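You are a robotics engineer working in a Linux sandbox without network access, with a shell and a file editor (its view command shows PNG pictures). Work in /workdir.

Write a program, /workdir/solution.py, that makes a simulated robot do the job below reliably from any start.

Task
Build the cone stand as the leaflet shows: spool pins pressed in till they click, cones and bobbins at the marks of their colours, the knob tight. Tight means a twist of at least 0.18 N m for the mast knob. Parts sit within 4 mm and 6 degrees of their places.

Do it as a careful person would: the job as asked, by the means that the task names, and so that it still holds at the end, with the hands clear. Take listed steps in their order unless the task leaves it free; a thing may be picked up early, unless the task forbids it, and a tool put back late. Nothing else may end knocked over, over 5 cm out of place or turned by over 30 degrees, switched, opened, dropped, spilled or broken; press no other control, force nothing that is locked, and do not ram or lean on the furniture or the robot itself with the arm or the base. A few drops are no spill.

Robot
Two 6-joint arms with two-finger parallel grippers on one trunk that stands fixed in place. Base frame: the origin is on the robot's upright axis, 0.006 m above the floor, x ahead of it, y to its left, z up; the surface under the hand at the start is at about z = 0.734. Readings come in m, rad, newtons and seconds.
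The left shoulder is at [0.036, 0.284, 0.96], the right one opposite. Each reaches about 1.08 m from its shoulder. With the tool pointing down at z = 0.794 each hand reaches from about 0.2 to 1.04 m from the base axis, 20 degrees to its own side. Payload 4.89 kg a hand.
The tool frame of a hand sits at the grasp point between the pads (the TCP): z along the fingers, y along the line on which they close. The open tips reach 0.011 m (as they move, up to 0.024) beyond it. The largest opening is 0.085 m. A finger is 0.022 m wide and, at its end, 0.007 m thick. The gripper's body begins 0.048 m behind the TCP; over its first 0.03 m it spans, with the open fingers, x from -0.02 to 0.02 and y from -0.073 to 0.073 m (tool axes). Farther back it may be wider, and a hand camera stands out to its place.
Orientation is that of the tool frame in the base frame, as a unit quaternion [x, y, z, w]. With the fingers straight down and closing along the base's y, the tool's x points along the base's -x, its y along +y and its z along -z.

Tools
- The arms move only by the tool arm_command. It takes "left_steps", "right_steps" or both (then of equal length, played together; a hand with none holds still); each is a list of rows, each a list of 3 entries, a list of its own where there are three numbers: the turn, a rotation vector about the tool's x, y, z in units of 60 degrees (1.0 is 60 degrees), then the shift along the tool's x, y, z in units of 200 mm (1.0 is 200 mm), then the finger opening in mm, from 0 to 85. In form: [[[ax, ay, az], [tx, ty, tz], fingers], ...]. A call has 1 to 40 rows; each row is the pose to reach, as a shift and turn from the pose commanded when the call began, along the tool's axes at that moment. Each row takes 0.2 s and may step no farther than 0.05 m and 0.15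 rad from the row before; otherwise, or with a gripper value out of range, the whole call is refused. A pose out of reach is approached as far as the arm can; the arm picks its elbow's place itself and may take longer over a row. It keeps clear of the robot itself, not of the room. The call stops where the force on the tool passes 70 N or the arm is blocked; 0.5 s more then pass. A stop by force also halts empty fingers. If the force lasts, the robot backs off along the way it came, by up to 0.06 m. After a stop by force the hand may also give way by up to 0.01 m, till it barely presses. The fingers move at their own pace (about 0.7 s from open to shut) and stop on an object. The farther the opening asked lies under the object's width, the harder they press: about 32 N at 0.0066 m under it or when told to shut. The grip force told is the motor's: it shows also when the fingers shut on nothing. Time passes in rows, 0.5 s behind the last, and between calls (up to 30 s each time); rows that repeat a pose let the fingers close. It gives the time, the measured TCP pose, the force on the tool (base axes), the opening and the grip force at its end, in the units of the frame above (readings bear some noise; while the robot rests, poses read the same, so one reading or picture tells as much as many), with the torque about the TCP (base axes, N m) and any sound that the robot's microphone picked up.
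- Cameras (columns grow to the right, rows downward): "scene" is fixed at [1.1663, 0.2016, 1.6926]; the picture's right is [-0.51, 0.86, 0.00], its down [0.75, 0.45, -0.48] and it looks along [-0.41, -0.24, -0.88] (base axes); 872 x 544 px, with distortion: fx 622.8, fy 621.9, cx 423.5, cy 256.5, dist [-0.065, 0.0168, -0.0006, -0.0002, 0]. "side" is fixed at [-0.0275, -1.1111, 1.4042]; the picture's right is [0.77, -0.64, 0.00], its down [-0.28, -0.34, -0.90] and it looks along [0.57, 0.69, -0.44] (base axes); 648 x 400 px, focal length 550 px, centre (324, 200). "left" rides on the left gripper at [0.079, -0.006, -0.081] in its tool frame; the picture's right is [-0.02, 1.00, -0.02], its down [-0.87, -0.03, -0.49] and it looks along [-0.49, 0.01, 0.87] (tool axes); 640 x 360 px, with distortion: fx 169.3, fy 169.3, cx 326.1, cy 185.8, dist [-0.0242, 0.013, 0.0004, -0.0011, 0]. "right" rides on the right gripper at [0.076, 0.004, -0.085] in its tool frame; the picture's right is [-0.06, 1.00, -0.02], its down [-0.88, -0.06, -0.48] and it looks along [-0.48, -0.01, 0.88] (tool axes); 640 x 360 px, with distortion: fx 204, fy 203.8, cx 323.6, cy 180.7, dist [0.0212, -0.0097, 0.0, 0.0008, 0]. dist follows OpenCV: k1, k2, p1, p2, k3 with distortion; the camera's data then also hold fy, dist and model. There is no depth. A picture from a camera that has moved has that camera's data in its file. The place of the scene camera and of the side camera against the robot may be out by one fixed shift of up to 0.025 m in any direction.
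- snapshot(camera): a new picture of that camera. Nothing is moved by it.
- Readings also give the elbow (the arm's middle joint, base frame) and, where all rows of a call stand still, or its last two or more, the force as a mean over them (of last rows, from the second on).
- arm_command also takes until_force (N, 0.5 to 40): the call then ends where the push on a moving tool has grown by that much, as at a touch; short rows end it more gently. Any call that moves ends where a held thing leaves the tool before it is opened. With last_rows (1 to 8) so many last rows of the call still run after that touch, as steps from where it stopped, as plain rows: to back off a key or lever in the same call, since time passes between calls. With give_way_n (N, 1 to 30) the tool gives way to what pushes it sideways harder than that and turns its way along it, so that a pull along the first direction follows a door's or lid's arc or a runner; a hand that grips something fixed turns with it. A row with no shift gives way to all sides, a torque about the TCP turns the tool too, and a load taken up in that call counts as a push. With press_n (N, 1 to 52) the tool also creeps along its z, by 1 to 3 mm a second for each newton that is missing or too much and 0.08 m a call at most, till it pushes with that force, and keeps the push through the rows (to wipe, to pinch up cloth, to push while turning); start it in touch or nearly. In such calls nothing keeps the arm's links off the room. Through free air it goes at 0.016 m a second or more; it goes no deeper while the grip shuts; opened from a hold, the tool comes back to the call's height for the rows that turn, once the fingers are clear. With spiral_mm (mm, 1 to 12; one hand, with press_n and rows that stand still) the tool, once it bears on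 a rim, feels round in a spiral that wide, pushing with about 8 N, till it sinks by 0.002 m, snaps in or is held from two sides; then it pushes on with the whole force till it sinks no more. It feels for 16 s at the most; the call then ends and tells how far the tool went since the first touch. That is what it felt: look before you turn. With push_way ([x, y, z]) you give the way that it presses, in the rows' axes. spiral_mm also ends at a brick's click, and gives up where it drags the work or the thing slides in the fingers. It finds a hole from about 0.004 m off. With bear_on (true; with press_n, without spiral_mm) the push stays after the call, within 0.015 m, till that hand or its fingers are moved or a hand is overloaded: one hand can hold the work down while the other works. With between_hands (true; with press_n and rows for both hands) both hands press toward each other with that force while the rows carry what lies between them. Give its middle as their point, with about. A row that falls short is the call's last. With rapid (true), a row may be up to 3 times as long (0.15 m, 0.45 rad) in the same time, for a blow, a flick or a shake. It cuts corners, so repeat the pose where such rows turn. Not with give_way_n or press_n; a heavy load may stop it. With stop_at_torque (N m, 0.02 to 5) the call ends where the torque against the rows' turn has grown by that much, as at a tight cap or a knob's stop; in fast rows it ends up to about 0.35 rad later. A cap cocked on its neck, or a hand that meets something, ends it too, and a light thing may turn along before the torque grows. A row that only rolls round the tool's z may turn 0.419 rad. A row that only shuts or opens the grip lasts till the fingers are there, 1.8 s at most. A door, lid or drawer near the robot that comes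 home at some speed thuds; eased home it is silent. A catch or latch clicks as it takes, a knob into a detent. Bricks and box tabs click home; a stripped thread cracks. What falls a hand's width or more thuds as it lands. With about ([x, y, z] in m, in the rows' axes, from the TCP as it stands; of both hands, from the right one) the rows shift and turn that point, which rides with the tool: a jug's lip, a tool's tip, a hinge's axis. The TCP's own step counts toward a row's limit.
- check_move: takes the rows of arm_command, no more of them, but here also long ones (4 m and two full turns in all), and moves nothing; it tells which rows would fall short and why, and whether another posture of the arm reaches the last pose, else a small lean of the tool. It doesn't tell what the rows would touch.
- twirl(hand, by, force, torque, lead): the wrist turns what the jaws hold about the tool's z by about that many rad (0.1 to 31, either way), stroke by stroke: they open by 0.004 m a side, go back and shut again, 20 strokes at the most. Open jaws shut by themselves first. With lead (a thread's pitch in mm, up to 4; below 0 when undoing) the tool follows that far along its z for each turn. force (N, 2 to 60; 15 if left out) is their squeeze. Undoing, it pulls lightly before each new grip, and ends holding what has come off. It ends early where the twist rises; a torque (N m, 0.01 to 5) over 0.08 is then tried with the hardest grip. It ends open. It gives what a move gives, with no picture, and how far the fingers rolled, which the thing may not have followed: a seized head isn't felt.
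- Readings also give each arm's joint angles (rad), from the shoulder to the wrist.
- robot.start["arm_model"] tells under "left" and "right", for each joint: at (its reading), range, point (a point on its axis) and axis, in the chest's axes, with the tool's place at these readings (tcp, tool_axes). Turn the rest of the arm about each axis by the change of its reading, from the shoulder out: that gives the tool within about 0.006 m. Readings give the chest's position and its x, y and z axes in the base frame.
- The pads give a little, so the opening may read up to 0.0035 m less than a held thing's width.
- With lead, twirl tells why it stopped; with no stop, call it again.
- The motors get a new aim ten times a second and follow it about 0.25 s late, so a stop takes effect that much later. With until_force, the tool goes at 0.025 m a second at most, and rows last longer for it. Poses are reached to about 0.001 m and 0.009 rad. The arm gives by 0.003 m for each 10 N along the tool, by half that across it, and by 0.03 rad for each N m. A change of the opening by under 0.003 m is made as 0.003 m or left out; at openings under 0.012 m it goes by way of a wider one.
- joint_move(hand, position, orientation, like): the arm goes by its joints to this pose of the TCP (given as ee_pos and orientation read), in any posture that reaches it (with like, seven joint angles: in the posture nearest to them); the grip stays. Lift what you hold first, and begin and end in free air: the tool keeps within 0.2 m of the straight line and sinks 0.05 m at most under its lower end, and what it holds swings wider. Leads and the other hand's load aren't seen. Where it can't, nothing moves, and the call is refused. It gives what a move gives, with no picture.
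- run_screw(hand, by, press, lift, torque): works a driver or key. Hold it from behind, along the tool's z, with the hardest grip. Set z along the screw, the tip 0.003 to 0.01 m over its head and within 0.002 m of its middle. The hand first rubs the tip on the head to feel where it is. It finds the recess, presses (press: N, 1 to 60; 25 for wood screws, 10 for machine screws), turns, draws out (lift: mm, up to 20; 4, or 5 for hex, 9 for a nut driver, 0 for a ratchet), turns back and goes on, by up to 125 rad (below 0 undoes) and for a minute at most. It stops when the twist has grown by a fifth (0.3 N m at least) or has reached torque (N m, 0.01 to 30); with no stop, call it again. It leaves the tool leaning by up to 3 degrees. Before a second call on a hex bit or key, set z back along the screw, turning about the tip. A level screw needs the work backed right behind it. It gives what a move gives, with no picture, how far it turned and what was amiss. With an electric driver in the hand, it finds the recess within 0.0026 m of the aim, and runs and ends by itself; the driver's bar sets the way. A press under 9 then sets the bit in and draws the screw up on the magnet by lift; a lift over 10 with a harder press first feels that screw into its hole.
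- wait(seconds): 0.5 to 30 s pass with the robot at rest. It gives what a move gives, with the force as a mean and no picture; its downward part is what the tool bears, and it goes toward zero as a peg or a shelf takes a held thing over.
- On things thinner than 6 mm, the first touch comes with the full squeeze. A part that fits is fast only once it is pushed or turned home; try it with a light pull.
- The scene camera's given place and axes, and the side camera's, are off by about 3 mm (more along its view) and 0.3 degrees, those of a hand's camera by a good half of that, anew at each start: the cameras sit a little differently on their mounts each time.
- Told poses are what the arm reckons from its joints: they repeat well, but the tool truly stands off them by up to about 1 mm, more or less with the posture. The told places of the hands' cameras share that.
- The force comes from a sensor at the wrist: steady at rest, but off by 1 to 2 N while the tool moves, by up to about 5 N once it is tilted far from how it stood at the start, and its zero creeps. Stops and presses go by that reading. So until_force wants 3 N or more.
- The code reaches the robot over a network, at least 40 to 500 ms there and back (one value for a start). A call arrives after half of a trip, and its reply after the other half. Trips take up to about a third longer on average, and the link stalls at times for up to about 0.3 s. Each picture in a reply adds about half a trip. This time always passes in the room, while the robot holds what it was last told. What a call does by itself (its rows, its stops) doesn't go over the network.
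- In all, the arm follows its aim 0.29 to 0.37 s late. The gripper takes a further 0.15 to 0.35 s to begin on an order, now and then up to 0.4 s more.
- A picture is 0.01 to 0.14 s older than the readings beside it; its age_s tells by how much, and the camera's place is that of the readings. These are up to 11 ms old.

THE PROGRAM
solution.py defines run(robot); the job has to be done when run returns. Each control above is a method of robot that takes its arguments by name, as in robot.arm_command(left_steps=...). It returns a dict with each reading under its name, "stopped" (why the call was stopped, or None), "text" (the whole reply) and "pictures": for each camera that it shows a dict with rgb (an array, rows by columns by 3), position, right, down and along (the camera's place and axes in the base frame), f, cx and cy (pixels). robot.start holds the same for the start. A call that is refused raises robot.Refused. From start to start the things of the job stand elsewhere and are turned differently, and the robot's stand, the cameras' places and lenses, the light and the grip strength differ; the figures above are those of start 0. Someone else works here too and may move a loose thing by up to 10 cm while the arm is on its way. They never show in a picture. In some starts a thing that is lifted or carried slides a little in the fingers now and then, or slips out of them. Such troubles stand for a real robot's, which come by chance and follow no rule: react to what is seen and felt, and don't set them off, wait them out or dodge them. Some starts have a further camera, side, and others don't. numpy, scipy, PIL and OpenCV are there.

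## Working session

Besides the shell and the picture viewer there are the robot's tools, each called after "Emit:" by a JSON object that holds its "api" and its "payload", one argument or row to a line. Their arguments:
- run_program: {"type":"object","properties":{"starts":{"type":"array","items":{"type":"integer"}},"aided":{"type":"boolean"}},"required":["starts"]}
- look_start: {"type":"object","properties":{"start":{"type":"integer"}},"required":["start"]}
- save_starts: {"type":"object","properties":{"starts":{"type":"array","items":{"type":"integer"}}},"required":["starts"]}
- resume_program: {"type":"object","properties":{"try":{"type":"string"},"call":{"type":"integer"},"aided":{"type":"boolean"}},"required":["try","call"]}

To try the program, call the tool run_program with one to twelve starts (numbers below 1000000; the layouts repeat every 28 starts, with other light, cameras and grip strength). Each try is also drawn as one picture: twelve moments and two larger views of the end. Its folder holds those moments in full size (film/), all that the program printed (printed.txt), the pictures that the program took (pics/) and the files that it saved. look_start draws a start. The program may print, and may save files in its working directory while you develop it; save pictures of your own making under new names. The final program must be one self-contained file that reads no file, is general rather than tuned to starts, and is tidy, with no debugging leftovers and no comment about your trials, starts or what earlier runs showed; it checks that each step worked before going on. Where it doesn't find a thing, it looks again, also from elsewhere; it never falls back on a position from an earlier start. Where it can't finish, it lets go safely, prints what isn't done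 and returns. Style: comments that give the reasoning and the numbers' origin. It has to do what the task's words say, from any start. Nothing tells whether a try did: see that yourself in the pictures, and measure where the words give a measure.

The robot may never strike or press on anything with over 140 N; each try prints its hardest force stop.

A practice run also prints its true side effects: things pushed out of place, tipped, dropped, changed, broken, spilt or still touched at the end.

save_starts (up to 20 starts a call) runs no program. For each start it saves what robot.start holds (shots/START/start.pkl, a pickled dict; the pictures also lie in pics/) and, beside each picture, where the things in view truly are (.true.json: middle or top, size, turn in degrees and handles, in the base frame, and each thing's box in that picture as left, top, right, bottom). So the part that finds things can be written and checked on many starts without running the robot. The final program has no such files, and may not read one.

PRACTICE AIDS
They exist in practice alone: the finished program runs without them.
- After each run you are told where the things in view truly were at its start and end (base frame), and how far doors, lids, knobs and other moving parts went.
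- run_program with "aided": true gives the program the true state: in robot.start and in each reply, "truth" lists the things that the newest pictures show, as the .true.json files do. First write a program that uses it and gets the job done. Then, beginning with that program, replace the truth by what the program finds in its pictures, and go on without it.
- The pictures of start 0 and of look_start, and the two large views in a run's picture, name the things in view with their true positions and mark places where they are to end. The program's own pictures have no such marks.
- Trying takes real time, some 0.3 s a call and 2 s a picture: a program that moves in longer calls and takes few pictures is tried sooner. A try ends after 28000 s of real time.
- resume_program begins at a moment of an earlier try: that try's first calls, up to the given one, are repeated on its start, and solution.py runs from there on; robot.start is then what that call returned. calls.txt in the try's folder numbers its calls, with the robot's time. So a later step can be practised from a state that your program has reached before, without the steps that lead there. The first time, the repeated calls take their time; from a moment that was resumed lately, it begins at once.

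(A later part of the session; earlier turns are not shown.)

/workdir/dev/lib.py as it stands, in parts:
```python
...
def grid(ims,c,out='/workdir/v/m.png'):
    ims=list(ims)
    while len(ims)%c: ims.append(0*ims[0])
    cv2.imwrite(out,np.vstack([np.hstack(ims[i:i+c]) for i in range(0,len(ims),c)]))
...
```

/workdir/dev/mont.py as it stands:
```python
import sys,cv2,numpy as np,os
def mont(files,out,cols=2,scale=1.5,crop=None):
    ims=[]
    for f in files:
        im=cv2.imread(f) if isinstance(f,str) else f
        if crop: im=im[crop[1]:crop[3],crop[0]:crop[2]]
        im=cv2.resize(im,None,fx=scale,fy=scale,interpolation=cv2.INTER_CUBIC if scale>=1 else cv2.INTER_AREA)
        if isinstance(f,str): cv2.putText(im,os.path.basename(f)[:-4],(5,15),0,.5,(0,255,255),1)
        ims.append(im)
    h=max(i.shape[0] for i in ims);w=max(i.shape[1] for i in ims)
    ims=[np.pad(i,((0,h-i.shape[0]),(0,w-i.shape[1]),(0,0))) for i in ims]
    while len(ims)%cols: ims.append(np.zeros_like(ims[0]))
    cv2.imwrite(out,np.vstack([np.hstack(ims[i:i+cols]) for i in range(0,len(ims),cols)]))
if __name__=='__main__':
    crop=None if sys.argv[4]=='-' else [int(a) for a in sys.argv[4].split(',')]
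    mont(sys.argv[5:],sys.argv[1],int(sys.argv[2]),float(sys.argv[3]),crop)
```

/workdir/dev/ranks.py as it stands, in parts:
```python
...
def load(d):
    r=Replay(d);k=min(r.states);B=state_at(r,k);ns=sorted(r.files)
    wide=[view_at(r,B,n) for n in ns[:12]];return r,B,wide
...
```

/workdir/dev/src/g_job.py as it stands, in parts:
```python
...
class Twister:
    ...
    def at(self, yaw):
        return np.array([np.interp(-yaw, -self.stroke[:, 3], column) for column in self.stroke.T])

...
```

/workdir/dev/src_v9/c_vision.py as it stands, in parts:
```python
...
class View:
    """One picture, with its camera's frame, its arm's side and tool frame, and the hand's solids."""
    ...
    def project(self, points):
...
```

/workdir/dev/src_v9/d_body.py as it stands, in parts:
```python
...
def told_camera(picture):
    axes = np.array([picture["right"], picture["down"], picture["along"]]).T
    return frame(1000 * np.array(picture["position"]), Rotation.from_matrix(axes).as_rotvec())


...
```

```bash
cd /workdir && cat dev/src/e_scene.py
```

```text
# ---------------------------------------------------------------- what is where

# What there is to find besides the foot; large and plain things first, as they hide and resemble the small ones.
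TALL_THINGS = [("leaflet", None), ("rack", "wood"), ("mast", None), *[("pin", None)] * 4,
               *[("cone", colour) for colour in ("red", "yellow", "green", "blue")], ("carton", "teal")]
LOW_THINGS = [("bar", None), ("cradle", "wood"), *[("holder", None)] * 4, ("knob", "orange"),
              ("bobbin", "purple"), ("bobbin", "pink")]
# The parts in the leaflet's order. For each: how far above home it first meets what it goes onto or into; how
# near it has to get to count as threaded in; and how far aside it may be and still slip in, by play and chamfers.
ENTRIES = {"bobbin": (21, 11, 1.0), "pin": (16, 13, 2.0), "holder": (59, 25, 2.0), "cone": (55, 12, 3.0),
           "mast": (30, 14, 1.0), "bar": (25, 5, 0.9), "knob": (13, 9.5, 1.0)}
# How far short of home a pin rests on its catch and the knob on the start of its thread.
PROUD = {"pin": 5, "knob": 6}
POSTS, WHEELS = ("pin", "mast"), ("bobbin", "knob")
# The turn after which a thing looks the same again; things not listed are round.
PERIODS = {"foot": 360, "rack": 360, "leaflet": 360, "bar": 180, "cradle": 180, "mast": 180}
# How things may stand, as (lift in mm, pitch and spin in degrees): the bar on its cradle, the mast on the rack's plate.
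STANDING = {"bar": [(0, 0, 0), (0, 3, 0), (14, 0, 0), (0, 6, 0)], "mast": [(4, 0, spin) for spin in range(0, 180, 30)]}
# The other ways in which parts rest, as (pitch, spin, yaw): cone and holder lie on their two widest rims.
# They also serve for setting a part down between two grips; an upturned bar is turned over by way of its end.
FALLEN = {"bobbin": [(90, 0)], "knob": [(90, 0)], "pin": [(90, 0)], "mast": [(90, 90), (90, 0)],
          "holder": [(112, 0), (180, 0)], "cone": [(95.5, 0), (180, 0)], "bar": [(90, 0), (90, 90, 90), (180, 0)]}
# All of the table that the arms can get at, and a strip behind it for what they might bump into.
WORK_AREA = np.array([(450.0, -800.0), (1200.0, 760.0)])
BACKDROP = np.array([(0.0, 0.0), (180.0, 0.0)])
# A sighting's merit is mostly over 0.55 where a thing truly is. A search through clutter gets up to
# about 0.35, and a look at the place that a thing has left stays under 0.2.
FOUND, GONE = 0.46, 0.28

Sighting = namedtuple("Sighting", "merit share frame shape parent", defaults=[None])


class Thing:
    """A thing and where it is believed to be: on the table, or relative to a parent thing or arm."""

    def __init__(self, kind, colour, shape):
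        self.kind, self.colour, self.shape = kind, colour, shape
        self.parent = self.local = None
        # Its frame in the scene's earlier views.
        self.former = None
        self.lost, self.alarms = True, 0
        # Held or just dropped: its frame then marks no obstacle.
        self.airborne = False

    def __str__(self):
        return f"{self.colour} {self.kind}" if self.kind in ("cone", "bobbin") else self.kind

    @property
    def frame(self):
        return self.parent.frame @ self.local if self.parent else self.local

    @frame.setter
    def frame(self, pose):
        self.local = inv(self.parent.frame) @ pose if self.parent else pose

    def attach(self, parent, pose=None):
        """Puts the thing at a pose; without one it is let go where it is, and falls."""
        self.airborne = pose is None or isinstance(parent, Arm)
        pose = self.frame if pose is None else pose
        self.parent = parent
        self.frame = pose

    @property
    def middle(self):
        return apply(self.frame, self.shape.height / 2 * UP)

    @property
    def solids(self):
        return [solid.moved(self.frame) for solid in self.shape.solids]

    def room(self, table):
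        """The solids to keep clear of. A lost part may stand anywhere near its last place, even on a boss."""
        solids = [] if self.airborne else self.solids
        if self.kind in ENTRIES and (self.lost or isinstance(self.parent, Thing) and self.parent.lost):
            levels = table, table + BOSS_TOP + self.shape.height
            solids.append(Solid(np.vstack([circle(110, z, self.middle[:2]) for z in levels])))
        return solids


def upright(pose):
    return tilt(pose) < 30 * DEG


def resting(shape, z, pitch, spin, yaw=0, slope=0.0):
    """The frame of a shape that rests at a height with its middle over the origin."""
    pose = frame(turn=(0, slope, 0)) @ frame(turn=yaw * DEG * UP) @ frame(turn=(0, pitch * DEG, 0))
    pose = pose @ frame(-shape.height / 2 * UP, spin * DEG * UP)
    return frame((z - apply(pose, shape.corners)[:, 2].min()) * UP) @ pose


def extent(shape, pose):
    """How far a shape reaches out from its middle, seen from above."""
    return norm((apply(pose, shape.corners) - apply(pose, shape.height / 2 * UP))[:, :2], axis=1).max()


def freedom(thing, pose, span, propped=False):
    """How far a thing that is believed to be within span mm may be off in x, y, z, yaw, roll and pitch."""
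    turn = span / max(extent(thing.shape, pose), 20)
    # The bar may lie on its cradle with one end or both, and a fallen part on anything.
    lift, slope = (span, turn) if propped or thing.kind == "bar" else (0.1, 1e-4)
    if thing.kind == "bar" and thing.parent:
        # The play of the mast's socket and of its tenon lets the bar turn by up to 4.5 degrees.
        turn = 2.5 * DEG
    return span, span, lift, turn if thing.kind in PERIODS or not upright(pose) else 1e-4, slope, slope


def convincing(sightings, share=1.0, merit=FOUND):
    """The sightings that pass these marks, with a little more merit the more views show them."""
    return [seen._replace(merit=seen.merit + 0.03 * min(seen.share, 4)) for seen in sightings
            if seen.merit > merit and seen.share > share]


class Seat:
    """Where a part belongs: a frame on a base thing, or without a base a spot on the table."""

    def __init__(self, kind, base, local, scale=1.0, colour=None):
        self.kind, self.colour, self.base, self.local = kind, colour, base, local
        self.depth, self.threaded = scale * np.array(ENTRIES[kind][:2]) if base else (0, 12)
        self.proud = PROUD.get(kind, 0) if base else 0
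        self.part = None

    def frame(self, rise=0.0):
        """The part's frame when it is that far short of home."""
        return frame(rise * UP) @ (self.base.frame @ self.local if self.base else self.local)

    def fill(self, part):
        part.attach(self.base, self.frame(self.proud))
        self.part = part

    def clinch(self):
        """Notes that the part has been driven all the way home."""
        self.proud = 0
        self.fill(self.part)

    def lose(self, reason):
        """Notes that the part is not in the seat after all, and gives the setback to raise."""
        part, self.part = self.part, None
        part.attach(None, part.frame)
        part.lost = True
        return Setback(f"the {part} {reason}")

    def takes(self, thing):
        return thing.kind == self.kind and self.colour in (None, thing.colour)

    def holds(self, pose):
        """Whether a part at this frame is in the seat, inside the task's 4 mm and 6 degrees."""
        off = inv(self.frame()) @ pose
        askew = abs(wrap(heading(off), np.pi)) if self.kind in PERIODS else 0
        return norm(off[:2, 3]) < 3 and -3 < off[2, 3] < 3 + self.proud and max(tilt(off), askew) < 5.7 * DEG


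class Scene:
    """The things on the table, kept up to date from the pictures."""

    def __init__(self):
        self.table = self.scale = self.foot = None
        self.things, self.seats, self.earlier_views = [], [], []
        # For each failed grasp the hand's pose and the part's supposed tilt, so that the next try differs.
        self.failures = np.zeros((0, 6))
        # The height up to which a hand has met something unseen on its way.
        self.unsafe = 0.0
        # How far to the left the arms may go: at first as far as the overview needs; see widen.
        self.fence = 640.0
        # Whether something suggests that a part has left its seat.
        self.suspect = False
        # How many mm the views may disagree by, until the cameras are calibrated.
        self.play = 1.5

    def all(self, kind):
        return [thing for thing in self.things if thing.kind == kind]

    def known(self, but=()):
        return [thing for thing in self.things if not thing.lost and thing not in but]

    def loose(self):
        return [thing for thing in self.known([seat.part for seat in self.seats]) if thing.kind in ENTRIES]

    def blockers(self, thing):
        return [solid for other in self.known([thing]) if other.kind != "carton" for solid in other.solids]

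    def miss(self, part, pose):
        """Notes that a hand could not take a part at a pose. For one in the rack, first the rack is looked for."""
        part.lost = self.doubt(part.shape, part.frame) > 0
        (part.parent or part).lost = True
        self.failures = np.vstack([self.failures, (*pose, tilt(part.frame))])

    def doubt(self, shape, pose):
        """What a sighting loses in merit for the grasps that have failed on its like."""
        gaps = norm(self.failures[:, None, :2] - apply(pose, shape.surface)[:, :2], axis=2).min(1)
        return 0.1 * ((gaps < 8) & (abs(self.failures[:, 5] - tilt(pose)) < 0.5)).sum()

    def sight(self, thing, views, span, pose=None, shape=None):
        """Fits a thing to the views within span (mm, or all six freedoms) of a pose, by default its own."""
        pose, shape = thing.frame if pose is None else pose, shape or thing.shape
        blockers = self.blockers(thing)
        if not len(shape.lines):
            return Sighting(likeness(shape, pose, thing.colour, views, blockers), len(views), pose, shape)
        spread = freedom(thing, pose, span) if np.isscalar(span) else span
        match = fit(shape, lambda values, _: nudged(pose, values), spread, views, blockers,
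                    play=self.play if len(views) > 1 else 0.05)
        refined = nudged(pose, match.values)
        alike = likeness(shape, refined, thing.colour, views, blockers)
        # The spots add a little to the edges' score. Without any likeness, as under a glare,
        # clear edges keep a thing from being missed, but are never enough to find it.
        merit = (match.score + 0.4 * min(alike, 0.5)) * np.clip(alike / 0.12, 0, 1)
        return Sighting(max(merit, min(match.score - 0.2, FOUND)), match.share, refined, shape)

    def find_foot(self, views):
        """Finds the foot, and from it the table's height and the kit's scale."""
        sweep, nominal, found = Sweep(views), foot_shape(1), []
        # The task gives the table at 734 mm, give or take 10, and sizes that differ by some percent.
        for scale, z in itertools.product((0.96, 1.04), (732, 744)):
            for pose in sweep.candidates(WORK_AREA, foot_shape(scale), None, frame(z * UP), np.arange(90) * 4 * DEG, 3):
                match = fit(nominal, lambda values, _: nudged(pose, values[:4]) @ zoom(scale + values[4]),
                            (3, 3, 5, 0.03, 0.025), views, play=self.play)
                found.append((match.score * min(match.share / 2, 1), nudged(pose, match.values[:4]), scale + match.values[4]))
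        score, pose, self.scale = max(found, key=lambda entry: entry[0])
        if score < GONE:
            raise Setback("the foot is not to be seen")
        self.table = pose[2, 3]
        self.foot = Thing("foot", None, shapes_of("foot", self.scale)[0])
        self.foot.frame, self.foot.lost = pose, False
        self.things = [self.foot]

    def take_stock(self, inventory, views):
        self.things += [Thing(kind, colour, shapes_of(kind, self.scale)[0]) for kind, colour in inventory]
        self.find_lost(views, [], everywhere=True)

    def widen(self):
        """A wall stands some 190 mm beyond the table's left end, and so at least that far beyond what is on it."""
        corners = np.vstack([apply(thing.frame, thing.shape.corners) for thing in self.known(self.all("carton"))])
        self.fence = max(self.fence, corners[:, 1].max() + 170)

    def remember(self, views):
        """Keeps views of the whole table, against which a fallen part stands out later."""
        self.earlier_views = views
        for thing in self.things:
            thing.former = thing.frame

    def find_lost(self, views, earlier, everywhere):
        """Gives each lost thing the best place in these views that no known thing takes up."""
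        sweep = Sweep(views)
        for thing in self.things:
            if not thing.lost:
                continue
            area = self.area_for(thing, everywhere)
            # A place that another thing has taken is hidden by it.
            guesses = [seen for seen in self.standing_guesses(thing, views, sweep, area) if seen.share > 0.6]
            # At first sight a part is looked for on another face only if no upright one is left.
            if thing.kind in ENTRIES and (thing.local is not None or not guesses):
                guesses += self.fallen_guesses(thing, views, sweep.since(earlier), area)
            guesses = [seen for seen in guesses if not self.counted(thing.kind, seen)]
            merits = [seen.merit - self.doubt(seen.shape, seen.frame) - self.staleness(thing, seen, earlier) for seen in guesses]
            # A doubtful place will do in the last resort.
            if max(merits, default=0) > (GONE if everywhere else FOUND):
                seen = guesses[np.argmax(merits)]
                unmoved = thing.local is not None and norm((seen.frame - thing.frame)[:3, 3]) < 3
                thing.shape, thing.lost, thing.alarms = seen.shape, False, (thing.alarms + 1) * unmoved
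                thing.attach(seen.parent, seen.frame)

    def counted(self, kind, seen):
        """Whether a sighting is of a part that is known already, such as a pin that stands a little askew."""
        middle = apply(seen.frame, seen.shape.height / 2 * UP)
        return any(other.kind == kind and norm((other.middle - middle)[:2]) < 8 for other in self.known())

    def staleness(self, thing, seen, earlier):
        """What a part's sighting loses in merit because its edges were there before it, on something else."""
        if not earlier or thing.kind not in ENTRIES or norm((seen.frame - thing.former)[:2, 3]) < 8:
            return 0
        here, there = (self.sight(thing, earlier, 0.5, pose).merit for pose in (seen.frame, thing.former))
        # If it stood out here more than at its supposed place, it has been here all along.
        overlooked = upright(seen.frame) and thing.kind not in POSTS and there < FOUND + 0.05 < here
        return 0 if overlooked else max(here - 0.15, 0)

    def area_for(self, thing, everywhere):
        rack, = self.all("rack")
        if thing.local is None and thing.kind == "mast" and not rack.lost:
            return apply(rack.frame, self.scale * np.array(RACK_MAST))[:2] + np.array([[-70.0], [70.0]])
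        if thing.local is None or everywhere:
            return WORK_AREA + BACKDROP * (thing.kind in ("leaflet", "carton"))
        # A co-worker moves things by up to 100 mm.
        return thing.middle[:2] + (130 + max(thing.shape.radius, thing.shape.height)) * np.array([[-1], [1]])

    def candidates(self, thing, views, sweep, area, shape, rest, period, count=12):
        """Rough frames at which a shape may rest in a given way. A step of yaw moves its far end by 7 mm."""
        yaws = np.arange(-period / 2 * DEG, period / 2 * DEG, min(7 / extent(shape, rest), 0.3))
        blockers = self.blockers(thing)
        for pose in sweep.candidates(area, shape, thing.colour, rest, yaws, count):
            overlap = buried(apply(pose, shape.surface[::3]), blockers, 3).mean()
            if (overlap < 0.1 or thing.kind == "carton") and likeness(shape, pose, thing.colour, views, blockers) > 0.06:
                yield pose

    def standing_guesses(self, thing, views, sweep, area):
        """The sightings of a thing in the rack, at its last place, or as it may stand at the start."""
        rack, = self.all("rack")
        for slot in {"pin": RACK_PINS, "mast": [RACK_MAST]}.get(thing.kind, []) if not rack.lost else []:
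            pose = rack.frame @ frame(self.scale * np.array(slot))
            if thing.local is None or norm((pose - thing.frame)[:2, 3]) < 8:
                # Bright metal hardly shows against the rack. A pin is taken to be in its hole till the
                # fingers miss it; the mast, which may also stand beside its socket, has to show faintly.
                seen = self.sight(thing, views, 0.7, pose)
                if thing.kind == "pin" or seen.merit > GONE:
                    yield seen._replace(merit=max(seen.merit + 0.2, FOUND + 0.05), parent=rack)
        if thing.local is not None and not thing.airborne:
            yield from convincing([self.sight(thing, views, 3)], 0.6)
        # A lone pin is too like the pegs and corners about it; it is only found by what has changed.
        for shape in shapes_of(thing.kind, self.scale) if thing.kind != "pin" else []:
            for lift, pitch, spin in STANDING.get(thing.kind, [(0, 0, 0)]):
                # The leaflet faces the robot.
                period = 360 if pitch else {**PERIODS, "leaflet": 90, "mast": 1}.get(thing.kind, 1)
                rest = resting(shape, self.table + lift, pitch, spin)
                # A white holder in the shade is hardly lighter than the table, and may rank far down in the sweep.
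                poses = self.candidates(thing, views, sweep, area, shape, rest, period, 80 if thing.kind == "holder" else 12)
                yield from convincing(self.sight(thing, views, 3, pose, shape) for pose in poses)

    def fallen_guesses(self, thing, views, sweep, area):
        """The sightings of a part that has fallen into a seat, or lies in any way on the table or on other things."""
        shape, blockers = thing.shape, self.blockers(thing)
        poses = [seat.frame(seat.proud) for seat in self.seats if seat.kind == thing.kind and not seat.part]
        poses = [pose for pose in poses if norm(pose[:2, 3] - thing.middle[:2]) < 15]
        # The steps in the scene are the foot's plate, 14 mm high, and the bosses and the rack, 13 mm more.
        for angles, (lift, rise) in itertools.product([(0, 0), *FALLEN[thing.kind]],
                                                      [*itertools.product((0, PLATE_TOP), (0, 15, -15)), (27, 0)]):
            length = np.ptp(apply(resting(shape, 0, *angles), shape.corners)[:, 0])
            if length > 40 or not rise:
                rest = resting(shape, self.table + lift * self.scale, *angles, slope=rise / (0.75 * length))
                period = 360 if angles[0] % 180 or rise else PERIODS.get(thing.kind, 1)
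                poses += [pose for pose in self.candidates(thing, views, sweep, area, shape, rest, period)
                          if not lift or buried(apply(pose, shape.surface) - 5 * UP, blockers, -3).any()]
        for pose in poses:
            level = propped = self.sight(thing, views, 3, pose)
            for _ in range(2):
                if propped.merit > 0.2:
                    propped = self.sight(thing, views, freedom(thing, pose, 3, propped=True), propped.frame)
            # A fit that is free to tilt gains up to 0.08 from that freedom alone.
            yield from convincing([level, propped._replace(merit=propped.merit - 0.08)], 1, FOUND - 0.12)

    def calibrate(self, arms, views):
        """Finds how each camera truly sits, from the foot seen all round and from the pads in the pictures.

        The told places are off by some 2 mm, more than the fits of the kit allow.
        """
        def place(values, view):
            own = values[5:].reshape(2, 9)[[arm.side for arm in arms].index(view.side)]
            error = view.camera @ inv(frame(own[:3], own[3:6])) @ inv(view.camera)
            return error @ frame(own[6:]) @ nudged(self.foot.frame, values[:4]) @ zoom(self.scale + values[4])

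        # The foot's pose and scale; then for each arm the camera's shift and turn and the arm's own error.
        spread = (3, 3, 3, 0.01, 0.01) + (1.7, 1.7, 2.2, 0.003, 0.003, 0.003, 0.4, 0.4, 0.4) * 2
        nominal, blockers = foot_shape(1), self.blockers(self.foot)
        values = fit(nominal, place, spread, views, blockers, roam=0.4, rounds=4).values
        traces = [Trace(nominal, place, values, view, blockers) for view in views]
        if any(trace.share > 0.5 and trace.agreement().mean() < 0.2 for trace in traces):
            raise Setback("the pictures disagree about the foot's place")
        self.foot.frame = nudged(self.foot.frame, values[:4])
        for arm, own in zip(arms, values[5:].reshape(2, 9)):
            arm.camera_error = arm.camera_error @ frame(own[:3], own[3:6])
            its_views = [view for view in views if view.side == arm.side]
            for view in its_views:
                view.camera = view.camera @ frame(own[:3], own[3:6])
            pads = fit(pad_edges(arm.width), lambda shift, view: view.tool @ frame(shift), (1.5, 1.5, 1.5),
                       [view.without_hand() for view in its_views], play=0.1)
            arm.pad_error = arm.pad_error @ frame(pads.values)
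        scale, self.scale, self.table, self.play = self.scale, self.scale + values[4], self.table + values[2], 0.4
        for thing in self.things:
            thing.shape = shapes_of(thing.kind, self.scale)[shapes_of(thing.kind, scale).index(thing.shape)]
        for thing in self.known([self.foot]):
            if thing.parent:
                thing.local[:3, 3] *= self.scale / scale
            else:
                thing.frame = self.sight(thing, views, 2, frame(values[2] * UP) @ thing.frame).frame

    def refresh(self, view):
        """Marks as lost what should be in plain view in a picture and isn't, or fits far better a little aside.

        After two false alarms a thing is taken to be merely hard to see. On a part in its seat one picture only casts doubt.
        """
        for thing in self.known():
            if thing.kind == "carton" or thing.airborne or thing.alarms >= 2 or norm(thing.middle - view.eye) > 420:
                continue
            seen = self.sight(thing, [view], 0.7)
            if seen.share < (0.25 if thing is self.foot else 0.6) or seen.merit > FOUND + 0.1:
                continue
            if thing.parent:
                self.suspect |= seen.merit < GONE and thing.kind not in POSTS
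            else:
                thing.lost = seen.merit < GONE or self.sight(thing, [view], 4).merit > seen.merit + 0.2

    def audit(self, views):
        """Raises a setback unless an overview shows the foot and the parts where they are believed to be.

        There a part's merit is over 0.45, and that of an empty place under 0.25. A holder under its
        cone shows too little to be judged, and a pin is either fast or still to be felt for.
        """
        seats = {seat.part: seat for seat in self.seats}
        for thing in self.known():
            if thing.kind in ("foot", *ENTRIES) and thing.kind != "pin" and thing.alarms < 2:
                seen = self.sight(thing, views, 0.7)
                if seen.share > 2.5 and seen.merit < 0.35:
                    thing.lost = self.suspect = True
                    raise seats[thing].lose("has left its seat") if thing in seats else Setback(f"the {thing} has moved")
        self.suspect = False

    def colours_of_marks(self, views, places, radius, colours):
        """Which of the colours each of the foot's marks bears."""
        shapes = [Shape(self.scale).mark(circle(radius, PLATE_TOP, at), paint=1) for at in places]
        table = [[likeness(shape, self.foot.frame, colour, views, self.blockers(self.foot)) for colour in colours]
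                 for shape in shapes]
        return [colours[index] for index in linear_sum_assignment(np.array(table), maximize=True)[1]]
```

```bash
cd /workdir; cat dev/src/d_body.py; cat dev/lib.py; cat dev/ed.py
```

```text
# ---------------------------------------------------------------- the robot's body
# A hand's pose is the row (x, y, z, yaw, lean). The fingers always close along a level line.
# At yaw 0 and lean 0 they point down, with the camera on the robot's side; a lean tips them
# about the closing line towards the yaw's direction.

def tool_axes(poses):
    yaw, lean = poses[..., 3], poses[..., 4, None]
    ahead = np.stack([np.cos(yaw), np.sin(yaw), 0 * yaw], -1)
    return np.stack([-np.cos(lean) * ahead - np.sin(lean) * UP, np.cross(UP, ahead),
                     np.sin(lean) * ahead - np.cos(lean) * UP], -1)


def tool_frame(pose):
    result = frame(pose[:3])
    result[:3, :3] = tool_axes(pose)
    return result


def tool_pose(frames, pivot=(0, 0, 0)):
    """The nearest poses to tool frames that leave the pivot, a point of the tool, where it is."""
    yaw = np.arctan2(-frames[..., 0, 1], frames[..., 1, 1])
    lean = np.arctan2(frames[..., 0, 2] * np.cos(yaw) + frames[..., 1, 2] * np.sin(yaw), -frames[..., 2, 2])
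    poses = np.concatenate([frames[..., :3, 3], np.stack([yaw, lean], -1)], -1)
    poses[..., :3] += (frames[..., :3, :3] - tool_axes(poses)) @ np.array(pivot, float)
    return poses


def shifted(pose, by):
    return pose + np.r_[by, 0, 0]


def raised(pose, by):
    return shifted(pose, by * UP)


def carried(poses, points):
    """Points of the tool in the base frame, as (pose, point, 3)."""
    return points @ np.swapaxes(tool_axes(poses), 1, 2) + poses[:, None, :3]


def tip_length(opening):
    """How far the tips reach beyond the TCP: 11 mm when open, 24 mm when shut, on 57 mm links."""
    return 24.3 - 57.15 + np.sqrt(57.15 ** 2 - (opening / 2 - 5.2) ** 2)


def finger_solids(opening, tip=None):
    """The two pads, the two linkages and the palm, as outlined in the scene camera's pictures."""
    y, tip, shut = opening / 2, tip or tip_length(opening), 1 - opening / 85

    def prism(half_x, side, outline):
        return Solid([(x, side * across, z) for across, z in outline for x in (-half_x, half_x)])

    pad = [(y, tip), (y + 7.5, tip), (y + 14, tip - 20), (y + 14, tip - 38), (y, tip - 38)]
    links = [(y + 1, tip - 38), (y + 14, tip - 38), (y + 32, tip - 46), (68 - 7 * shut, 27 * shut - 92),
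             (30, -90), (6, -78), (y + 1, tip - 46)]
    palm = [oblong(20, 18, -63), oblong(20, 42, -80), circle(38, -95, count=12), circle(38, -142, count=12)]
    return [prism(11, 1, pad), prism(11, -1, pad), prism(19.5, 1, links), prism(19.5, -1, links), Solid(np.vstack(palm))]


def pad_edges(opening):
    """What the hand's camera shows of the pads: 22 x 37.5 mm, 1.2 mm of dark rubber on a light plate."""
    pads, tip = Shape(spacing=1), tip_length(opening)
    for side in (-1, 1):
        face, seam, back = side * (opening / 2 + np.array([0, 1.25, 6.45]))
        pads.line((-11, face, tip - 30), (-11, face, tip - 6)).line((-6, face, tip), (6, face, tip))
        pads.line((11, seam, tip - 36), (11, seam, tip - 6)).line((11, back, tip - 36), (11, back, tip - 14))
        pads.line((11, seam, tip - 37.5), (11, back, tip - 37.5))
    return pads


def skin(solids, spacing):
    """Points all over the solids' surfaces, about that far apart."""
    result = []
    for solid in solids:
        points = []
        for triangle in solid.corners[ConvexHull(solid.corners).simplices]:
            count = int(2 * norm(np.ptp(triangle, axis=0)) / spacing) + 1
            i, j = np.triu_indices(count + 1)
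            points.append(np.c_[i, j - i, count - j] @ triangle / count)
        points = np.vstack(points)
        result += [points[np.unique(np.round(points / spacing), axis=0, return_index=True)[1]], solid.corners]
    return np.vstack(result)


class Limb:
    """An arm's measures, from the start's arm model: what it reaches and what room it takes."""

    # The links' housings lie within this distance of the lines between the joints.
    GIRTH = 52

    def __init__(self, start, side):
        model = start["arm_model"][side]
        joints, axes = 1000 * np.array(model["point"]), np.array(model["axis"])
        self.side = side
        self.shoulder = 1000 * np.array(start["chest position"]) + joints[0]
        self.upper = norm(np.cross(joints[3] - joints[1], axes[1]))
        self.fore = norm(joints[4] - joints[3])
        self.offset = (joints[5] - joints[0]) @ axes[1]
        self.wrist = abs((joints[6] - joints[5]) @ axes[5])
        self.tool = abs((1000 * np.array(model["tcp"]) - joints[5]) @ axes[6])
        self.roll_limit = model["range"][6][1]
        self.mount = inv(told_tool(start, side)) @ told_camera(start["pictures"][side])
        housing = apply(self.mount, np.vstack([oblong(15, 15, 0), oblong(15, 15, -26)]))
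        bracket = np.vstack([housing[4:], oblong(5, 15, -115, (35, 0)), oblong(5, 15, -142, (35, 0))])
        plug = np.vstack([oblong(14, 20, z, (-44, 0)) for z in (-130, -85)])
        self.fittings = skin([Solid(housing), Solid(bracket), Solid(plug)], 9)

    @lru_cache(maxsize=None)
    def hand_points(self, opening, shut_to):
        """Points on the pads, as long as they get while shutting, and points on the rest of the hand."""
        solids = finger_solids(opening, tip_length(shut_to))
        return skin(solids[:2], 5), np.vstack([skin(solids[2:], 9), self.fittings])

    def posture(self, poses):
        """For each pose: the reach to spare in mm, the last joint's angle, and the joints from the hand up."""
        axes = tool_axes(poses)
        hand = poses[:, :3] - self.tool * axes[..., 2]
        out = hand - self.shoulder
        swing = np.arctan2(out[:, 1], out[:, 0]) - np.arcsin(np.clip(self.offset / norm(out[:, :2], axis=1), -1, 1))
        across = np.c_[-np.sin(swing), np.cos(swing), 0 * swing]
        ahead = unit(np.cross(axes[..., 2], across))
        wrist = hand - self.wrist * ahead
        span = wrist - self.offset * across - self.shoulder
        length = norm(span, axis=1, keepdims=True)
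        along = (length ** 2 + self.upper ** 2 - self.fore ** 2) / (2 * length)
        rise = np.sqrt(np.maximum(self.upper ** 2 - along ** 2, 0))
        elbow = self.shoulder + (along * span + rise * np.cross(span, across)) / length
        roll = np.arctan2((ahead * axes[..., 1]).sum(1), -(ahead * axes[..., 0]).sum(1))
        joints = [hand + 90 * axes[..., 2], hand, wrist, self.shoulder + span, elbow]
        return self.upper + self.fore - length[:, 0], roll, joints

    def reaches(self, poses, spare=10):
        """Also rules out fingers that point along the elbow's axis, where the wrist locks, or back at the forearm."""
        left, roll, (fingers, hand, wrist, cuff, _) = self.posture(poses)
        sideways = (unit(fingers - hand) * unit(wrist - cuff)).sum(1)
        return (left > spare) & (abs(roll) < self.roll_limit - 0.06) & (abs(sideways) < 0.88) & (unit(wrist - hand)[:, 2] < 0.8)

    def bones(self, poses):
        """Points along the wrist's and the forearm's middle lines, which run on 20 mm past each joint."""
        joints = self.posture(poses)[2]
        return np.concatenate([np.linspace(start - 20 * unit(end - start), end + 20 * unit(end - start), count, axis=1)
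                               for start, end, count in zip(joints, joints[1:], (5, 5, 6, 12))], 1)

    def unwound(self, poses):
        """The same poses with the yaw on the turn that the last joint can take."""
        out = poses[..., :3] - self.tool * tool_axes(poses)[..., 2] - self.shoulder
        swing = np.arctan2(out[..., 1], out[..., 0]) - self.offset / norm(out[..., :2], axis=-1)
        poses = poses.copy()
        poses[..., 3] = swing + wrap(poses[..., 3] - swing)
        return poses

    def drawn_in(self, poses):
        """The same poses, pulled towards the shoulder where they are out of reach."""
        poses = poses.copy()
        for _ in range(4):
            short = np.maximum(7 - self.posture(poses)[0], 0)
            poses[:, :2] += short[:, None] * unit(self.shoulder[:2] - poses[:, :2])
        return poses


def told_tool(reply, side):
    return frame(1000 * np.array(reply[side + "_ee_pos"]), Rotation.from_quat(reply[side + "_orientation"]).as_rotvec())


def told_camera(picture):
    axes = np.array([picture["right"], picture["down"], picture["along"]]).T
    return frame(1000 * np.array(picture["position"]), Rotation.from_matrix(axes).as_rotvec())


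def straight(start, end, stride=40.0):
    """Poses from start (left out) to end, within a row's limits of 50 mm and 0.15 rad."""
    count = int(max(norm(end[:3] - start[:3]) / stride, norm(end[3:] - start[3:]) / 0.13)) + 1
    return np.linspace(start, end, count + 1)[1:]


class Arm(Limb):
    """Moves one arm and takes its camera's pictures."""

    def __init__(self, robot, side):
        super().__init__(robot.start, side)
        self.robot, self.reading = robot, robot.start
        self.opening = 85
        self.held = self.grip = None
        self.clicked = False
        # Where the pads and the camera truly are against their told frames; see Scene.calibrate.
        self.pad_error, self.camera_error = np.eye(4), np.eye(4)
        # At rest the hand is in front of its own shoulder, short of the table and of the other arm's way.
        self.rest = np.r_[self.shoulder + (360, 0, 80), 0, 0]

    @property
    def frame(self):
        return told_tool(self.reading, self.side) @ self.pad_error

    @property
    def pose(self):
        return self.unwound(tool_pose(self.frame))

    @property
    def width(self):
        return 1000 * self.reading[self.side + "_gripper_width"]

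    def torque_about(self, point):
        """The torque on the hand about the upright through a point, in N m."""
        lever = (self.frame[:3, 3] - point) / 1000
        return self.reading[self.side + "_torque"][2] + np.cross(lever, self.reading[self.side + "_force"])[2]

    def steps_to(self, poses):
        """Poses as seen from the measured one, so that errors don't add up from call to call."""
        return [inv(self.frame) @ tool_frame(pose) for pose in poses]

    def command(self, steps, **options):
        """Plays frames given in the tool's present one. True if the call ended early."""
        steps = [self.pad_error @ step @ inv(self.pad_error) for step in steps]
        rows = [[(Rotation.from_matrix(step[:3, :3]).as_rotvec() / (60 * DEG)).tolist(),
                 (step[:3, 3] / 200).tolist(), float(self.opening)] for step in steps]
        try:
            self.reading = self.robot.arm_command(**{self.side + "_steps": rows}, **options)
        except self.robot.Refused as refusal:
            raise Setback(f"a move was refused: {refusal}") from refusal
        stopped = self.reading["stopped"] or ""
        self.clicked |= "snap" in str(self.reading.get("heard"))
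        emptied = "left the tool" in stopped
        if self.held and (emptied or self.width < 3):
            part, self.held = self.held, None
            part.attach(None)
            part.lost = True
            raise Setback(f"the {part} slipped out of the fingers")
        if stopped and not (options or emptied):
            raise Bump(f"the {self.side} arm was stopped: {stopped}")
        return bool(stopped)

    def move(self, poses, **options):
        """Goes through any number of poses. True if it ended early."""
        # 22 rows keep a call's whole turn under half a revolution.
        for first in range(0, len(poses), 22):
            if self.command(self.steps_to(poses[first:first + 22]), **options):
                return True
        # Near full reach a quick call may end up to 10 mm short.
        short = norm(self.pose[:3] - poses[-1][:3]) > 2.5
        return short and self.command(self.steps_to([*straight(self.pose, poses[-1], 10), poses[-1]]), **options)

    def go(self, pose):
        self.move([*straight(self.pose, pose, 25), pose])

    def lift(self, by):
        self.go(self.drawn_in(raised(self.pose, by)[None])[0])

    def feel(self, stops, goal, force, pace):
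        """Pauses at each of the stops, then nears a goal by pace mm a row. True if it met that much force.

        Plain calls land some 0.4 mm off at random; calls that watch the force don't, so they also serve for fine aim.
        """
        poses = [self.pose]
        for stop in stops:
            poses += [*straight(poses[-1], stop, 20), stop]
        return self.command(self.steps_to([*poses[1:], *straight(poses[-1], goal, pace)]), until_force=force)

    def press(self, height, force):
        """Pushes straight down to a height, with up to that force. The arm gives by some 0.7 mm a newton."""
        self.feel([], raised(self.pose, height - self.pose[2] - 0.7 * force), force, 1.5)

    def fingers(self, opening):
        if opening != self.opening:
            self.opening = opening
            self.command([np.eye(4)] * 2)

    def look(self, wide=False):
        """A picture; for a wide one empty fingers open out of the way."""
        if wide and not self.held:
            self.fingers(85)
        picture = self.robot.snapshot(camera=self.side)["pictures"][self.side]
        hand = [solid.moved(self.frame) for solid in finger_solids(self.width)]
        return View(picture, told_camera(picture) @ self.camera_error, self.side, hand, self.frame)


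import sys,glob,pickle,time
sys.path.insert(0,'/workdir/dev')
for _f in sorted(glob.glob('/workdir/dev/src/*.py')): exec(compile(open(_f).read(),_f,'exec'))
from mont import mont
np.set_printoptions(precision=2,suppress=True,linewidth=170)
def rawview(p,side=None):
    C=np.eye(4);C[:3,:3]=Rotation.from_matrix(np.array([p['right'],p['down'],p['along']]).T).as_matrix();C[:3,3]=np.array(p['position'])*1e3
    return View(p,C,side)
def overlay(v,items,size=None,gamma=.7,pad=12,blockers=()):
    U=[Trace(sh,lambda x,vv:T,np.zeros(1),v,blockers).pixels for sh,T in items]
    im=(255*(v.rgb[:,:,::-1]/255)**gamma).astype(np.uint8);A=np.vstack(U) if U else np.zeros((0,2))
    if size and len(A): lo=A.min(0)-pad;hi=A.max(0)+pad;k=min(np.array(size)/(hi-lo));lo=(lo+hi)/2-np.array(size)/2/k
    else: lo=np.zeros(2);k=size[0]/v.size[0] if size else 1;size=size or tuple(v.size)
    im=cv2.warpAffine(im,np.array([[k,0,-k*lo[0]],[0,k,-k*lo[1]]]),tuple(int(a) for a in size),flags=cv2.INTER_CUBIC)
    for u in (A-lo)*k:
        x,y=int(round(u[0])),int(round(u[1]))
        if k>1.5: cv2.circle(im,(x,y),1,(0,255,255),-1)
        elif 0<=x<size[0] and 0<=y<size[1]: im[y,x]=(0,0,255)
    return im
def old(s,tags=('survey',)):
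    P=pickle.load(open(f'/workdir/runs/006_start{s}/pics.pkl','rb'));V=[];T=[]
    for tag,cam,p,o,tr in P:
        if tag in tags and cam!='scene':
            V.append(View(p,told_camera(p),cam,[x.moved(told_tool(o,cam)) for x in finger_solids(o[cam+'_gripper_width']*1e3)]))
        if tag=='survey':
            for t in tr:
                if not any(u['name']==t['name'] and norm(np.array(u['centre'])-t['centre'])<.003 for u in T): T.append(t)
    return V,T
NAMES=dict(foot='foot',bar='bar',pin='pin',holder='holder',cone='thread cone',mast='mast',bobbin='bobbin')
def terr(t,T):
    d=[norm(t.middle[:2]-1e3*np.array(u['centre'][:2])) for u in T if NAMES.get(t.kind,'?') in u['name']]
    return min(d) if d else -1
def report(S,V,T):
    out=[]
    for t in S.things:
        if t.lost: out.append(f'{t}:LOST');continue
        b=S.blockers(t);sc=fit(t.shape,lambda x,v:nudged(t.frame,x),(.01,.01),V,b,0).score if len(t.shape.lines) else 0
        out.append('%s %d/%d:%.0f'%(t.kind[:3],sc*100,100*likeness(t.shape,t.frame,t.colour,V,b),terr(t,T)))
    return ' '.join(out).replace('/100','').replace(':-1','')
import os,re
class Done(BaseException): pass
class Replay:
    """Plays back a recorded try."""
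    class Refused(Exception): pass
    def __init__(s,d):
        s.d=d=glob.glob(f'/workdir/runs/{d}')[0];R=pickle.load(open(d+'/rec.pkl','rb'));s.start=R['start'];s.rec=R['rec'];s.states=R['states'];s.i=0
        files=[f for f in sorted(glob.glob(d+'/pics/*.png'),key=lambda f:int(os.path.basename(f).split('_')[0])) if not os.path.basename(f).startswith('000')]
        s.files=dict(zip([r[0] for r in s.rec if r[1]=='snapshot'],files))
    def reply(s,i):
        n,name,kw,o=s.rec[i]
        if name=='snapshot':
            o={**o,'pictures':{c:{**p,'rgb':cv2.imread(s.files[n])[:,:,::-1].copy()} for c,p in o['pictures'].items()}}
        return o
    def __getattr__(s,name):
        def call(**kw):
            if s.i>=len(s.rec): raise Done()
            if name=='snapshot':
                while s.i<len(s.rec) and s.rec[s.i][1]!=name: s.i+=1
                if s.i>=len(s.rec): raise Done()
            elif s.rec[s.i][1]=='snapshot':
                j=s.i
                while s.rec[j][1]=='snapshot': j-=1
                return s.reply(j)
            s.i+=1;return s.reply(s.i-1)
        return call
_w=open('/workdir/dev/wrap.py').read();exec(_w[_w.index('def _state'):_w.index('_STATES = {}')])
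def state_at(r,n,after=False):
    """Builder restored from the state saved just before (or after) call n."""
    ks=sorted(r.states);k=min([k for k in ks if k>=n] or ks[-1:]) if after else max([k for k in ks if k<=n] or ks[:1])
    B=Builder(r);_restore(B,copy.deepcopy(r.states[k]));return B
def view_at(r,B,n):
    i=[x[0] for x in r.rec].index(n);side=r.rec[i][2]['camera'];arm=[a for a in B.arms if a.side==side][0]
    arm.reading=[x[3] for x in r.rec[:i] if x[1]!='snapshot'][-1];r.i=i;return arm.look()
def grid(ims,c,out='/workdir/v/m.png'):
    ims=list(ims)
    while len(ims)%c: ims.append(0*ims[0])
    cv2.imwrite(out,np.vstack([np.hstack(ims[i:i+c]) for i in range(0,len(ims),c)]))
def first_truth(r,upto=30):
    T=[]
    for n,name,kw,o in r.rec[:upto]:
        for t in o.get('truth') or []:
            if not any(u['name']==t['name'] and norm(np.array(u['centre'])-t['centre'])<.003 for u in T): T.append(t)
    return T
def drop_cases(pattern):
    """(run, call of the slip, kind, truth or None, extra overview calls, close calls)"""
    out=[]
    for d in sorted(glob.glob('/workdir/runs/'+pattern)):
        d=os.path.basename(d);L=open(f'/workdir/runs/{d}/log.txt').read();r=Replay(d)
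        for m in re.finditer(r'\[(\d+) \d+s\] SETBACK the (.*) slipped.*\n(.*)',L):
            n=int(m[1]);kind=m[2].split()[-1];ns=[k for k in r.files if k>n];extra=ns[:12] if 'EXTRA' in m[3] else [];close=ns[len(extra):len(extra)+3]
            k=max(k for k in r.states if k<n);sel=lambda i:[u for u in r.rec[i][3].get('truth') or [] if NAMES.get(kind,'?') in u['name']]
            new=[u for u in sel(close[0]-1) if all(norm(np.array(u['centre'])-w['centre'])>.0015 for w in sel(k-1))] if close else []
            later=[u for u in sel(close[-1]-1)] if new else []
            drift=min(norm(np.array(u['centre'])-new[0]['centre']) for u in later)*1e3 if new else 0
            out.append(dict(run=d,n=n,name=m[2],kind=kind,truth=new[0] if new else None,extra=extra,close=close,state=k,drift=drift))
    return out
def drop_scene(c):
    """Builder as it was right after the slip."""
    r=Replay(c['run']);B=state_at(r,c['state']);S=B.scene;kw,o=r.rec[c['n']-1][2:];sd='left' if 'left_steps' in kw else 'right'
    g=[x[3] for x in r.rec[c['state']:c['n']] if x[1]!='snapshot' and x[3][sd+'_grasp_force']>10][0]
    part=min([t for t in S.loose() if str(t)==c['name']],key=lambda t:norm(t.middle[:2]-1e3*np.array(g[sd+'_ee_pos'][:2])))
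    part.former=part.frame
    part.attach(None,told_tool(o,sd)@inv(told_tool(g,sd))@part.frame);part.airborne=part.lost=True
    S.earlier_views=[view_at(r,B,n) for n in sorted(r.files)[:12]]
    return r,B,part
def sub(p,a,b):
    p='/workdir/dev/'+p;s=open(p).read();assert s.count(a)==1,(p,a,s.count(a));open(p,'w').write(s.replace(a,b))
def between(p,a,b,new):
    p='/workdir/dev/'+p;s=open(p).read();i=s.index(a);j=s.index(b,i) if b else len(s);open(p,'w').write(s[:i]+new+s[j:])
A,B,C,D,E,F,G=['src/'+n+'.py' for n in 'a_head b_shapes c_vision d_body e_scene f_plan g_job'.split()]
```

```bash
cd /workdir && head -c 900 runs/026_start220/calls.txt; echo; cat dev/calls.py; ls runs/026_start220/pics/*.png | xargs -n1 basename | sort -n | sed 's/_left.png/L/;s/_right.png/R/' | tr '\n' ' '; echo; ls runs/026_start227/pics/*.png | xargs -n1 basename | sort -n | sed 's/_left.png/L/;s/_right.png/R/' | tr '\n' ' '
```

```text
1 3.1 s arm_command
2 4.9 s arm_command
3 5.1 s snapshot
4 7.2 s arm_command
5 7.4 s snapshot
6 9.4 s arm_command
7 9.6 s snapshot
8 12.4 s arm_command
9 12.6 s snapshot
10 14.6 s arm_command
11 14.8 s snapshot
12 16.8 s arm_command
13 17.0 s snapshot
14 20.1 s arm_command
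15 22.3 s arm_command
16 22.4 s snapshot
17 24.5 s arm_command
18 24.7 s snapshot
19 26.8 s arm_command
20 26.9 s snapshot
21 29.9 s arm_command
22 30.1 s snapshot
23 32.2 s arm_command
24 32.3 s snapshot
25 34.4 s arm_command
26 34.6 s snapshot
27 67.6 s arm_command
28 72.9 s arm_command
29 74.3 s arm_command
30 74.5 s snapshot
31 77.8 s arm_command
32 78.0 s snapshot
33 81.5 s arm_command
34 81.7 s snapshot
35 85.4 s arm_command
36 85.5 s snapshot
37 88.8 s arm_command
38 89.0 s snapshot
39 94.4 s arm_command
40 96.6 s arm_command
41 101.8 s arm_command
42 103.7 s arm_command
43 103.9 s snapshot
44 107.2 s arm_comman
# calls.py RUN first last
exec(open('/workdir/dev/lib.py').read())
r=Replay(sys.argv[1]);prev=r.start
def step(row): return frame(200*np.array(row[1]),np.array(row[0])*60*DEG)
for n,name,kw,o in r.rec:
    if name=='snapshot': continue
    if int(sys.argv[2])<=n<=int(sys.argv[3]):
        sd='left' if 'left_steps' in kw else 'right';p=tool_pose(told_tool(o,sd));want=tool_pose(told_tool(prev,sd)@step(kw[sd+'_steps'][-1]))
        print(n,len(kw[sd+'_steps']),*[v for k,v in kw.items() if 'steps' not in k],'%.1fs'%(o['time_s']-prev['time_s']),p,'off',(p-want)[:3].round(1),'F',o[sd+'_force'],'w',o[sd+'_gripper_width'],(o['stopped'] or '')[:20],o.get('heard') or '')
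    prev=o
000L 000R 000_scene.png 000_side.png 003L 006L 008L 011L 013L 015L 019R 021R 024R 026R 029R 031R 037L 039L 042L 045L 047L 054R 057R 059R 062R 064R 067R 073R 078R 082R 089R 094R 096R 102R 111R 113R 120R 128R 130R 136R 145R 147R 153R 161R 164R 170R 174R 177R 182R 187R 189R 197R 199R 201R 204L 206L 211R 213R 215R 217R 219R 222R 225R 227R 229R 232L 235L 239R 241R 244R 246R 248R 251R 254R 256R 258R 261L 263L 267R 269R 271R 273R 275R 278R 283R 287R 289R 295R 299R 304L 310L 314L 320R 326R 330R 332R 337R 341R 346L 351L 353L 355L 358L 360L 362L 364L 367L 369L 373R 375R 379L 381L 383L 386L 389L 391L 393L 395L 397L 401R 403R 407L 412L 416L 418L 420L 422L 424L 426L 429R 431R 433R 435R 437R 439R 442R 447R 451R 455L 460L 465L 471R 476R 480R 482R 590R 594L 596L 598L 600L 602L 604L 608R 610R 612R 614R 616R 618R 620R 622R 624R 629L 631L 633L 636R 638R 640R 642R 645L 647L 649L 651L 653L 655L 659R 661R 663R 665R 667R 669R 671R 673R 675R 678L 680L 683R 685R 687R 689R 691R 695L 697L 699L 701L 703L 705L 708R 710R 712R 715R 717R 719R 721R 723R 725R 728L 730L 732L 735R 737R 739R 742R 745L 747L 749L 751L 753L 755L 758R 760R 762R 764R 766R 768R 770R 772R 774R 778L 780L 783R 785R 787R 789R 791R 794L 796L 798L 800L 802L 804L 807R 809R 811R 813R 815R 818R 820R 822R 824R 827L 829L 832R 834R 836R 838R 840R 843L 845L 847L 849L 851L 853L 857R 859R 861R 863R 865R 867R 869R 871R 873R 876L 878L 881R 883R 885R 887R 889R 893L 895L 897L 899L 901L 903L 906R 908R 910R 912R 914R 916R 918R 920R 922R 926L 928L 930L 933R 935R 937R 939R 943L 945L 947L 949L 951L 953L 956R 958R 960R 962R 964R 966R 968R 970R 972R 975L 977L 979L 982R 984R 986R 988R 992L 994L 996L 998L 1000L 1002L 1005R 1007R 1009R 1011R 1013R 1015R 1018L 1020L 1022L 1024L 1026L 1028L 1031R 1033R 1035R 1037R 1039R 1041R 
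000L 000R 000_scene.png 000_side.png 003L 006L 008L 011L 013L 015L 019R 021R 024R 026R 029R 031R 037L 039L 042L 044L 047L 054R 057R 059R 062R 064R 070L 074L 076L 079L 081L 083L 086L 088L 090L 094R 096R 101L 104L 106L 109L 111L 114L 116L 118L 120L 124R 126R 130L 136L 140L 146R 152R 156R 159R 164R 172R 174R 181R 190R 192R 198R 206R 208R 213R 221R 224R 230R 234R 241L 246L 250L 253L 258L 262L 268R 273R 277R 283L 
```

```bash
cd /workdir && export OMP_NUM_THREADS=1; cat > dev/at.py <<'E'
# at.py RUNDIR x,y,z halfsize cols n1 n2 ... : crops of the pictures round a point
exec(open('/workdir/dev/lib.py').read())
import json
run=sys.argv[1];P=np.array(list(map(float,sys.argv[2].split(','))));half=float(sys.argv[3]);cols=int(sys.argv[4]);ims=[];W=1600//cols
for n in sys.argv[5:]:
    f=glob.glob(f'/workdir/runs/{run}/pics/{int(n):03d}_*t.png')[0]
    p=json.load(open(f[:-4]+'.json'));p=p.get('camera',p) if 'position' not in p else p;p['rgb']=cv2.imread(f)[:,:,::-1];v=View(p,told_camera(p))
    u=v.project(P);k=W/2/(p['f']*half/max((P-v.eye)@v.camera[:3,2],30))
    im=cv2.warpAffine(v.rgb[:,:,::-1].copy(),np.array([[-k,0,W/2+k*u[0]],[0,-k,W/2+k*u[1]]]),(W,W),flags=cv2.INTER_CUBIC)
    im=(255*(im/255)**.7).astype(np.uint8);cv2.putText(im,os.path.basename(f)[:-4],(4,W-6),0,.5,(0,0,255),1);ims.append(im)
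grid(ims,cols)
E
python dev/at.py 026_start220 855,-111,800 110 6 147 161 174 177 187 189 197 201 283 287 295 299 310 314 326 330 337 341
```

```text
(no output)
```

View /workdir/v/m.png

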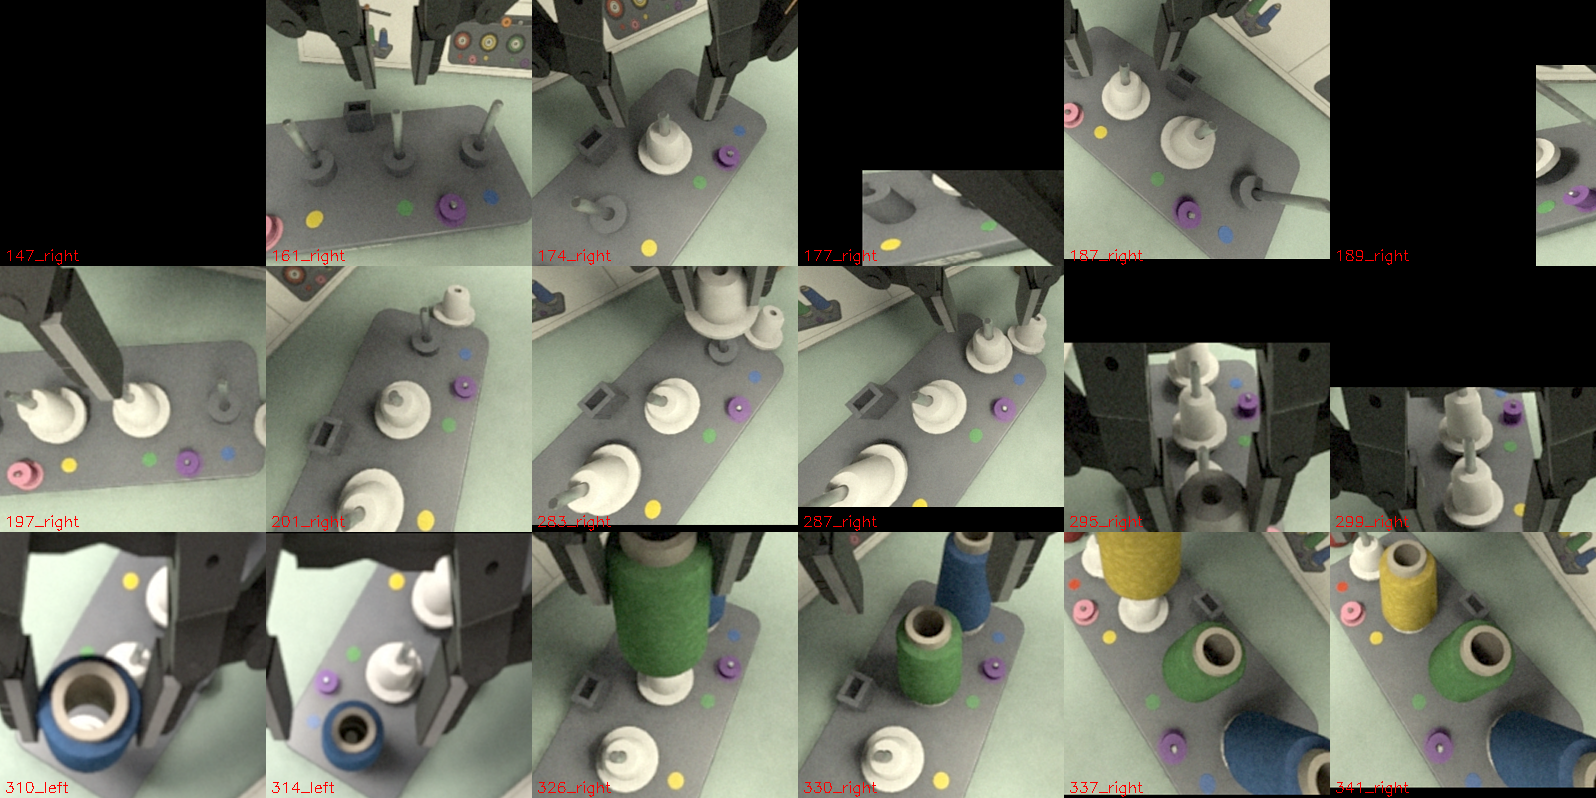

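```bash
cd /workdir && export OMP_NUM_THREADS=1; python dev/at.py 026_start220 860,-100,840 130 6 412 416 426 437 439 447 451 460 465 471 476 480 482 590 604 618 622 624
```

```text
(no output)
```

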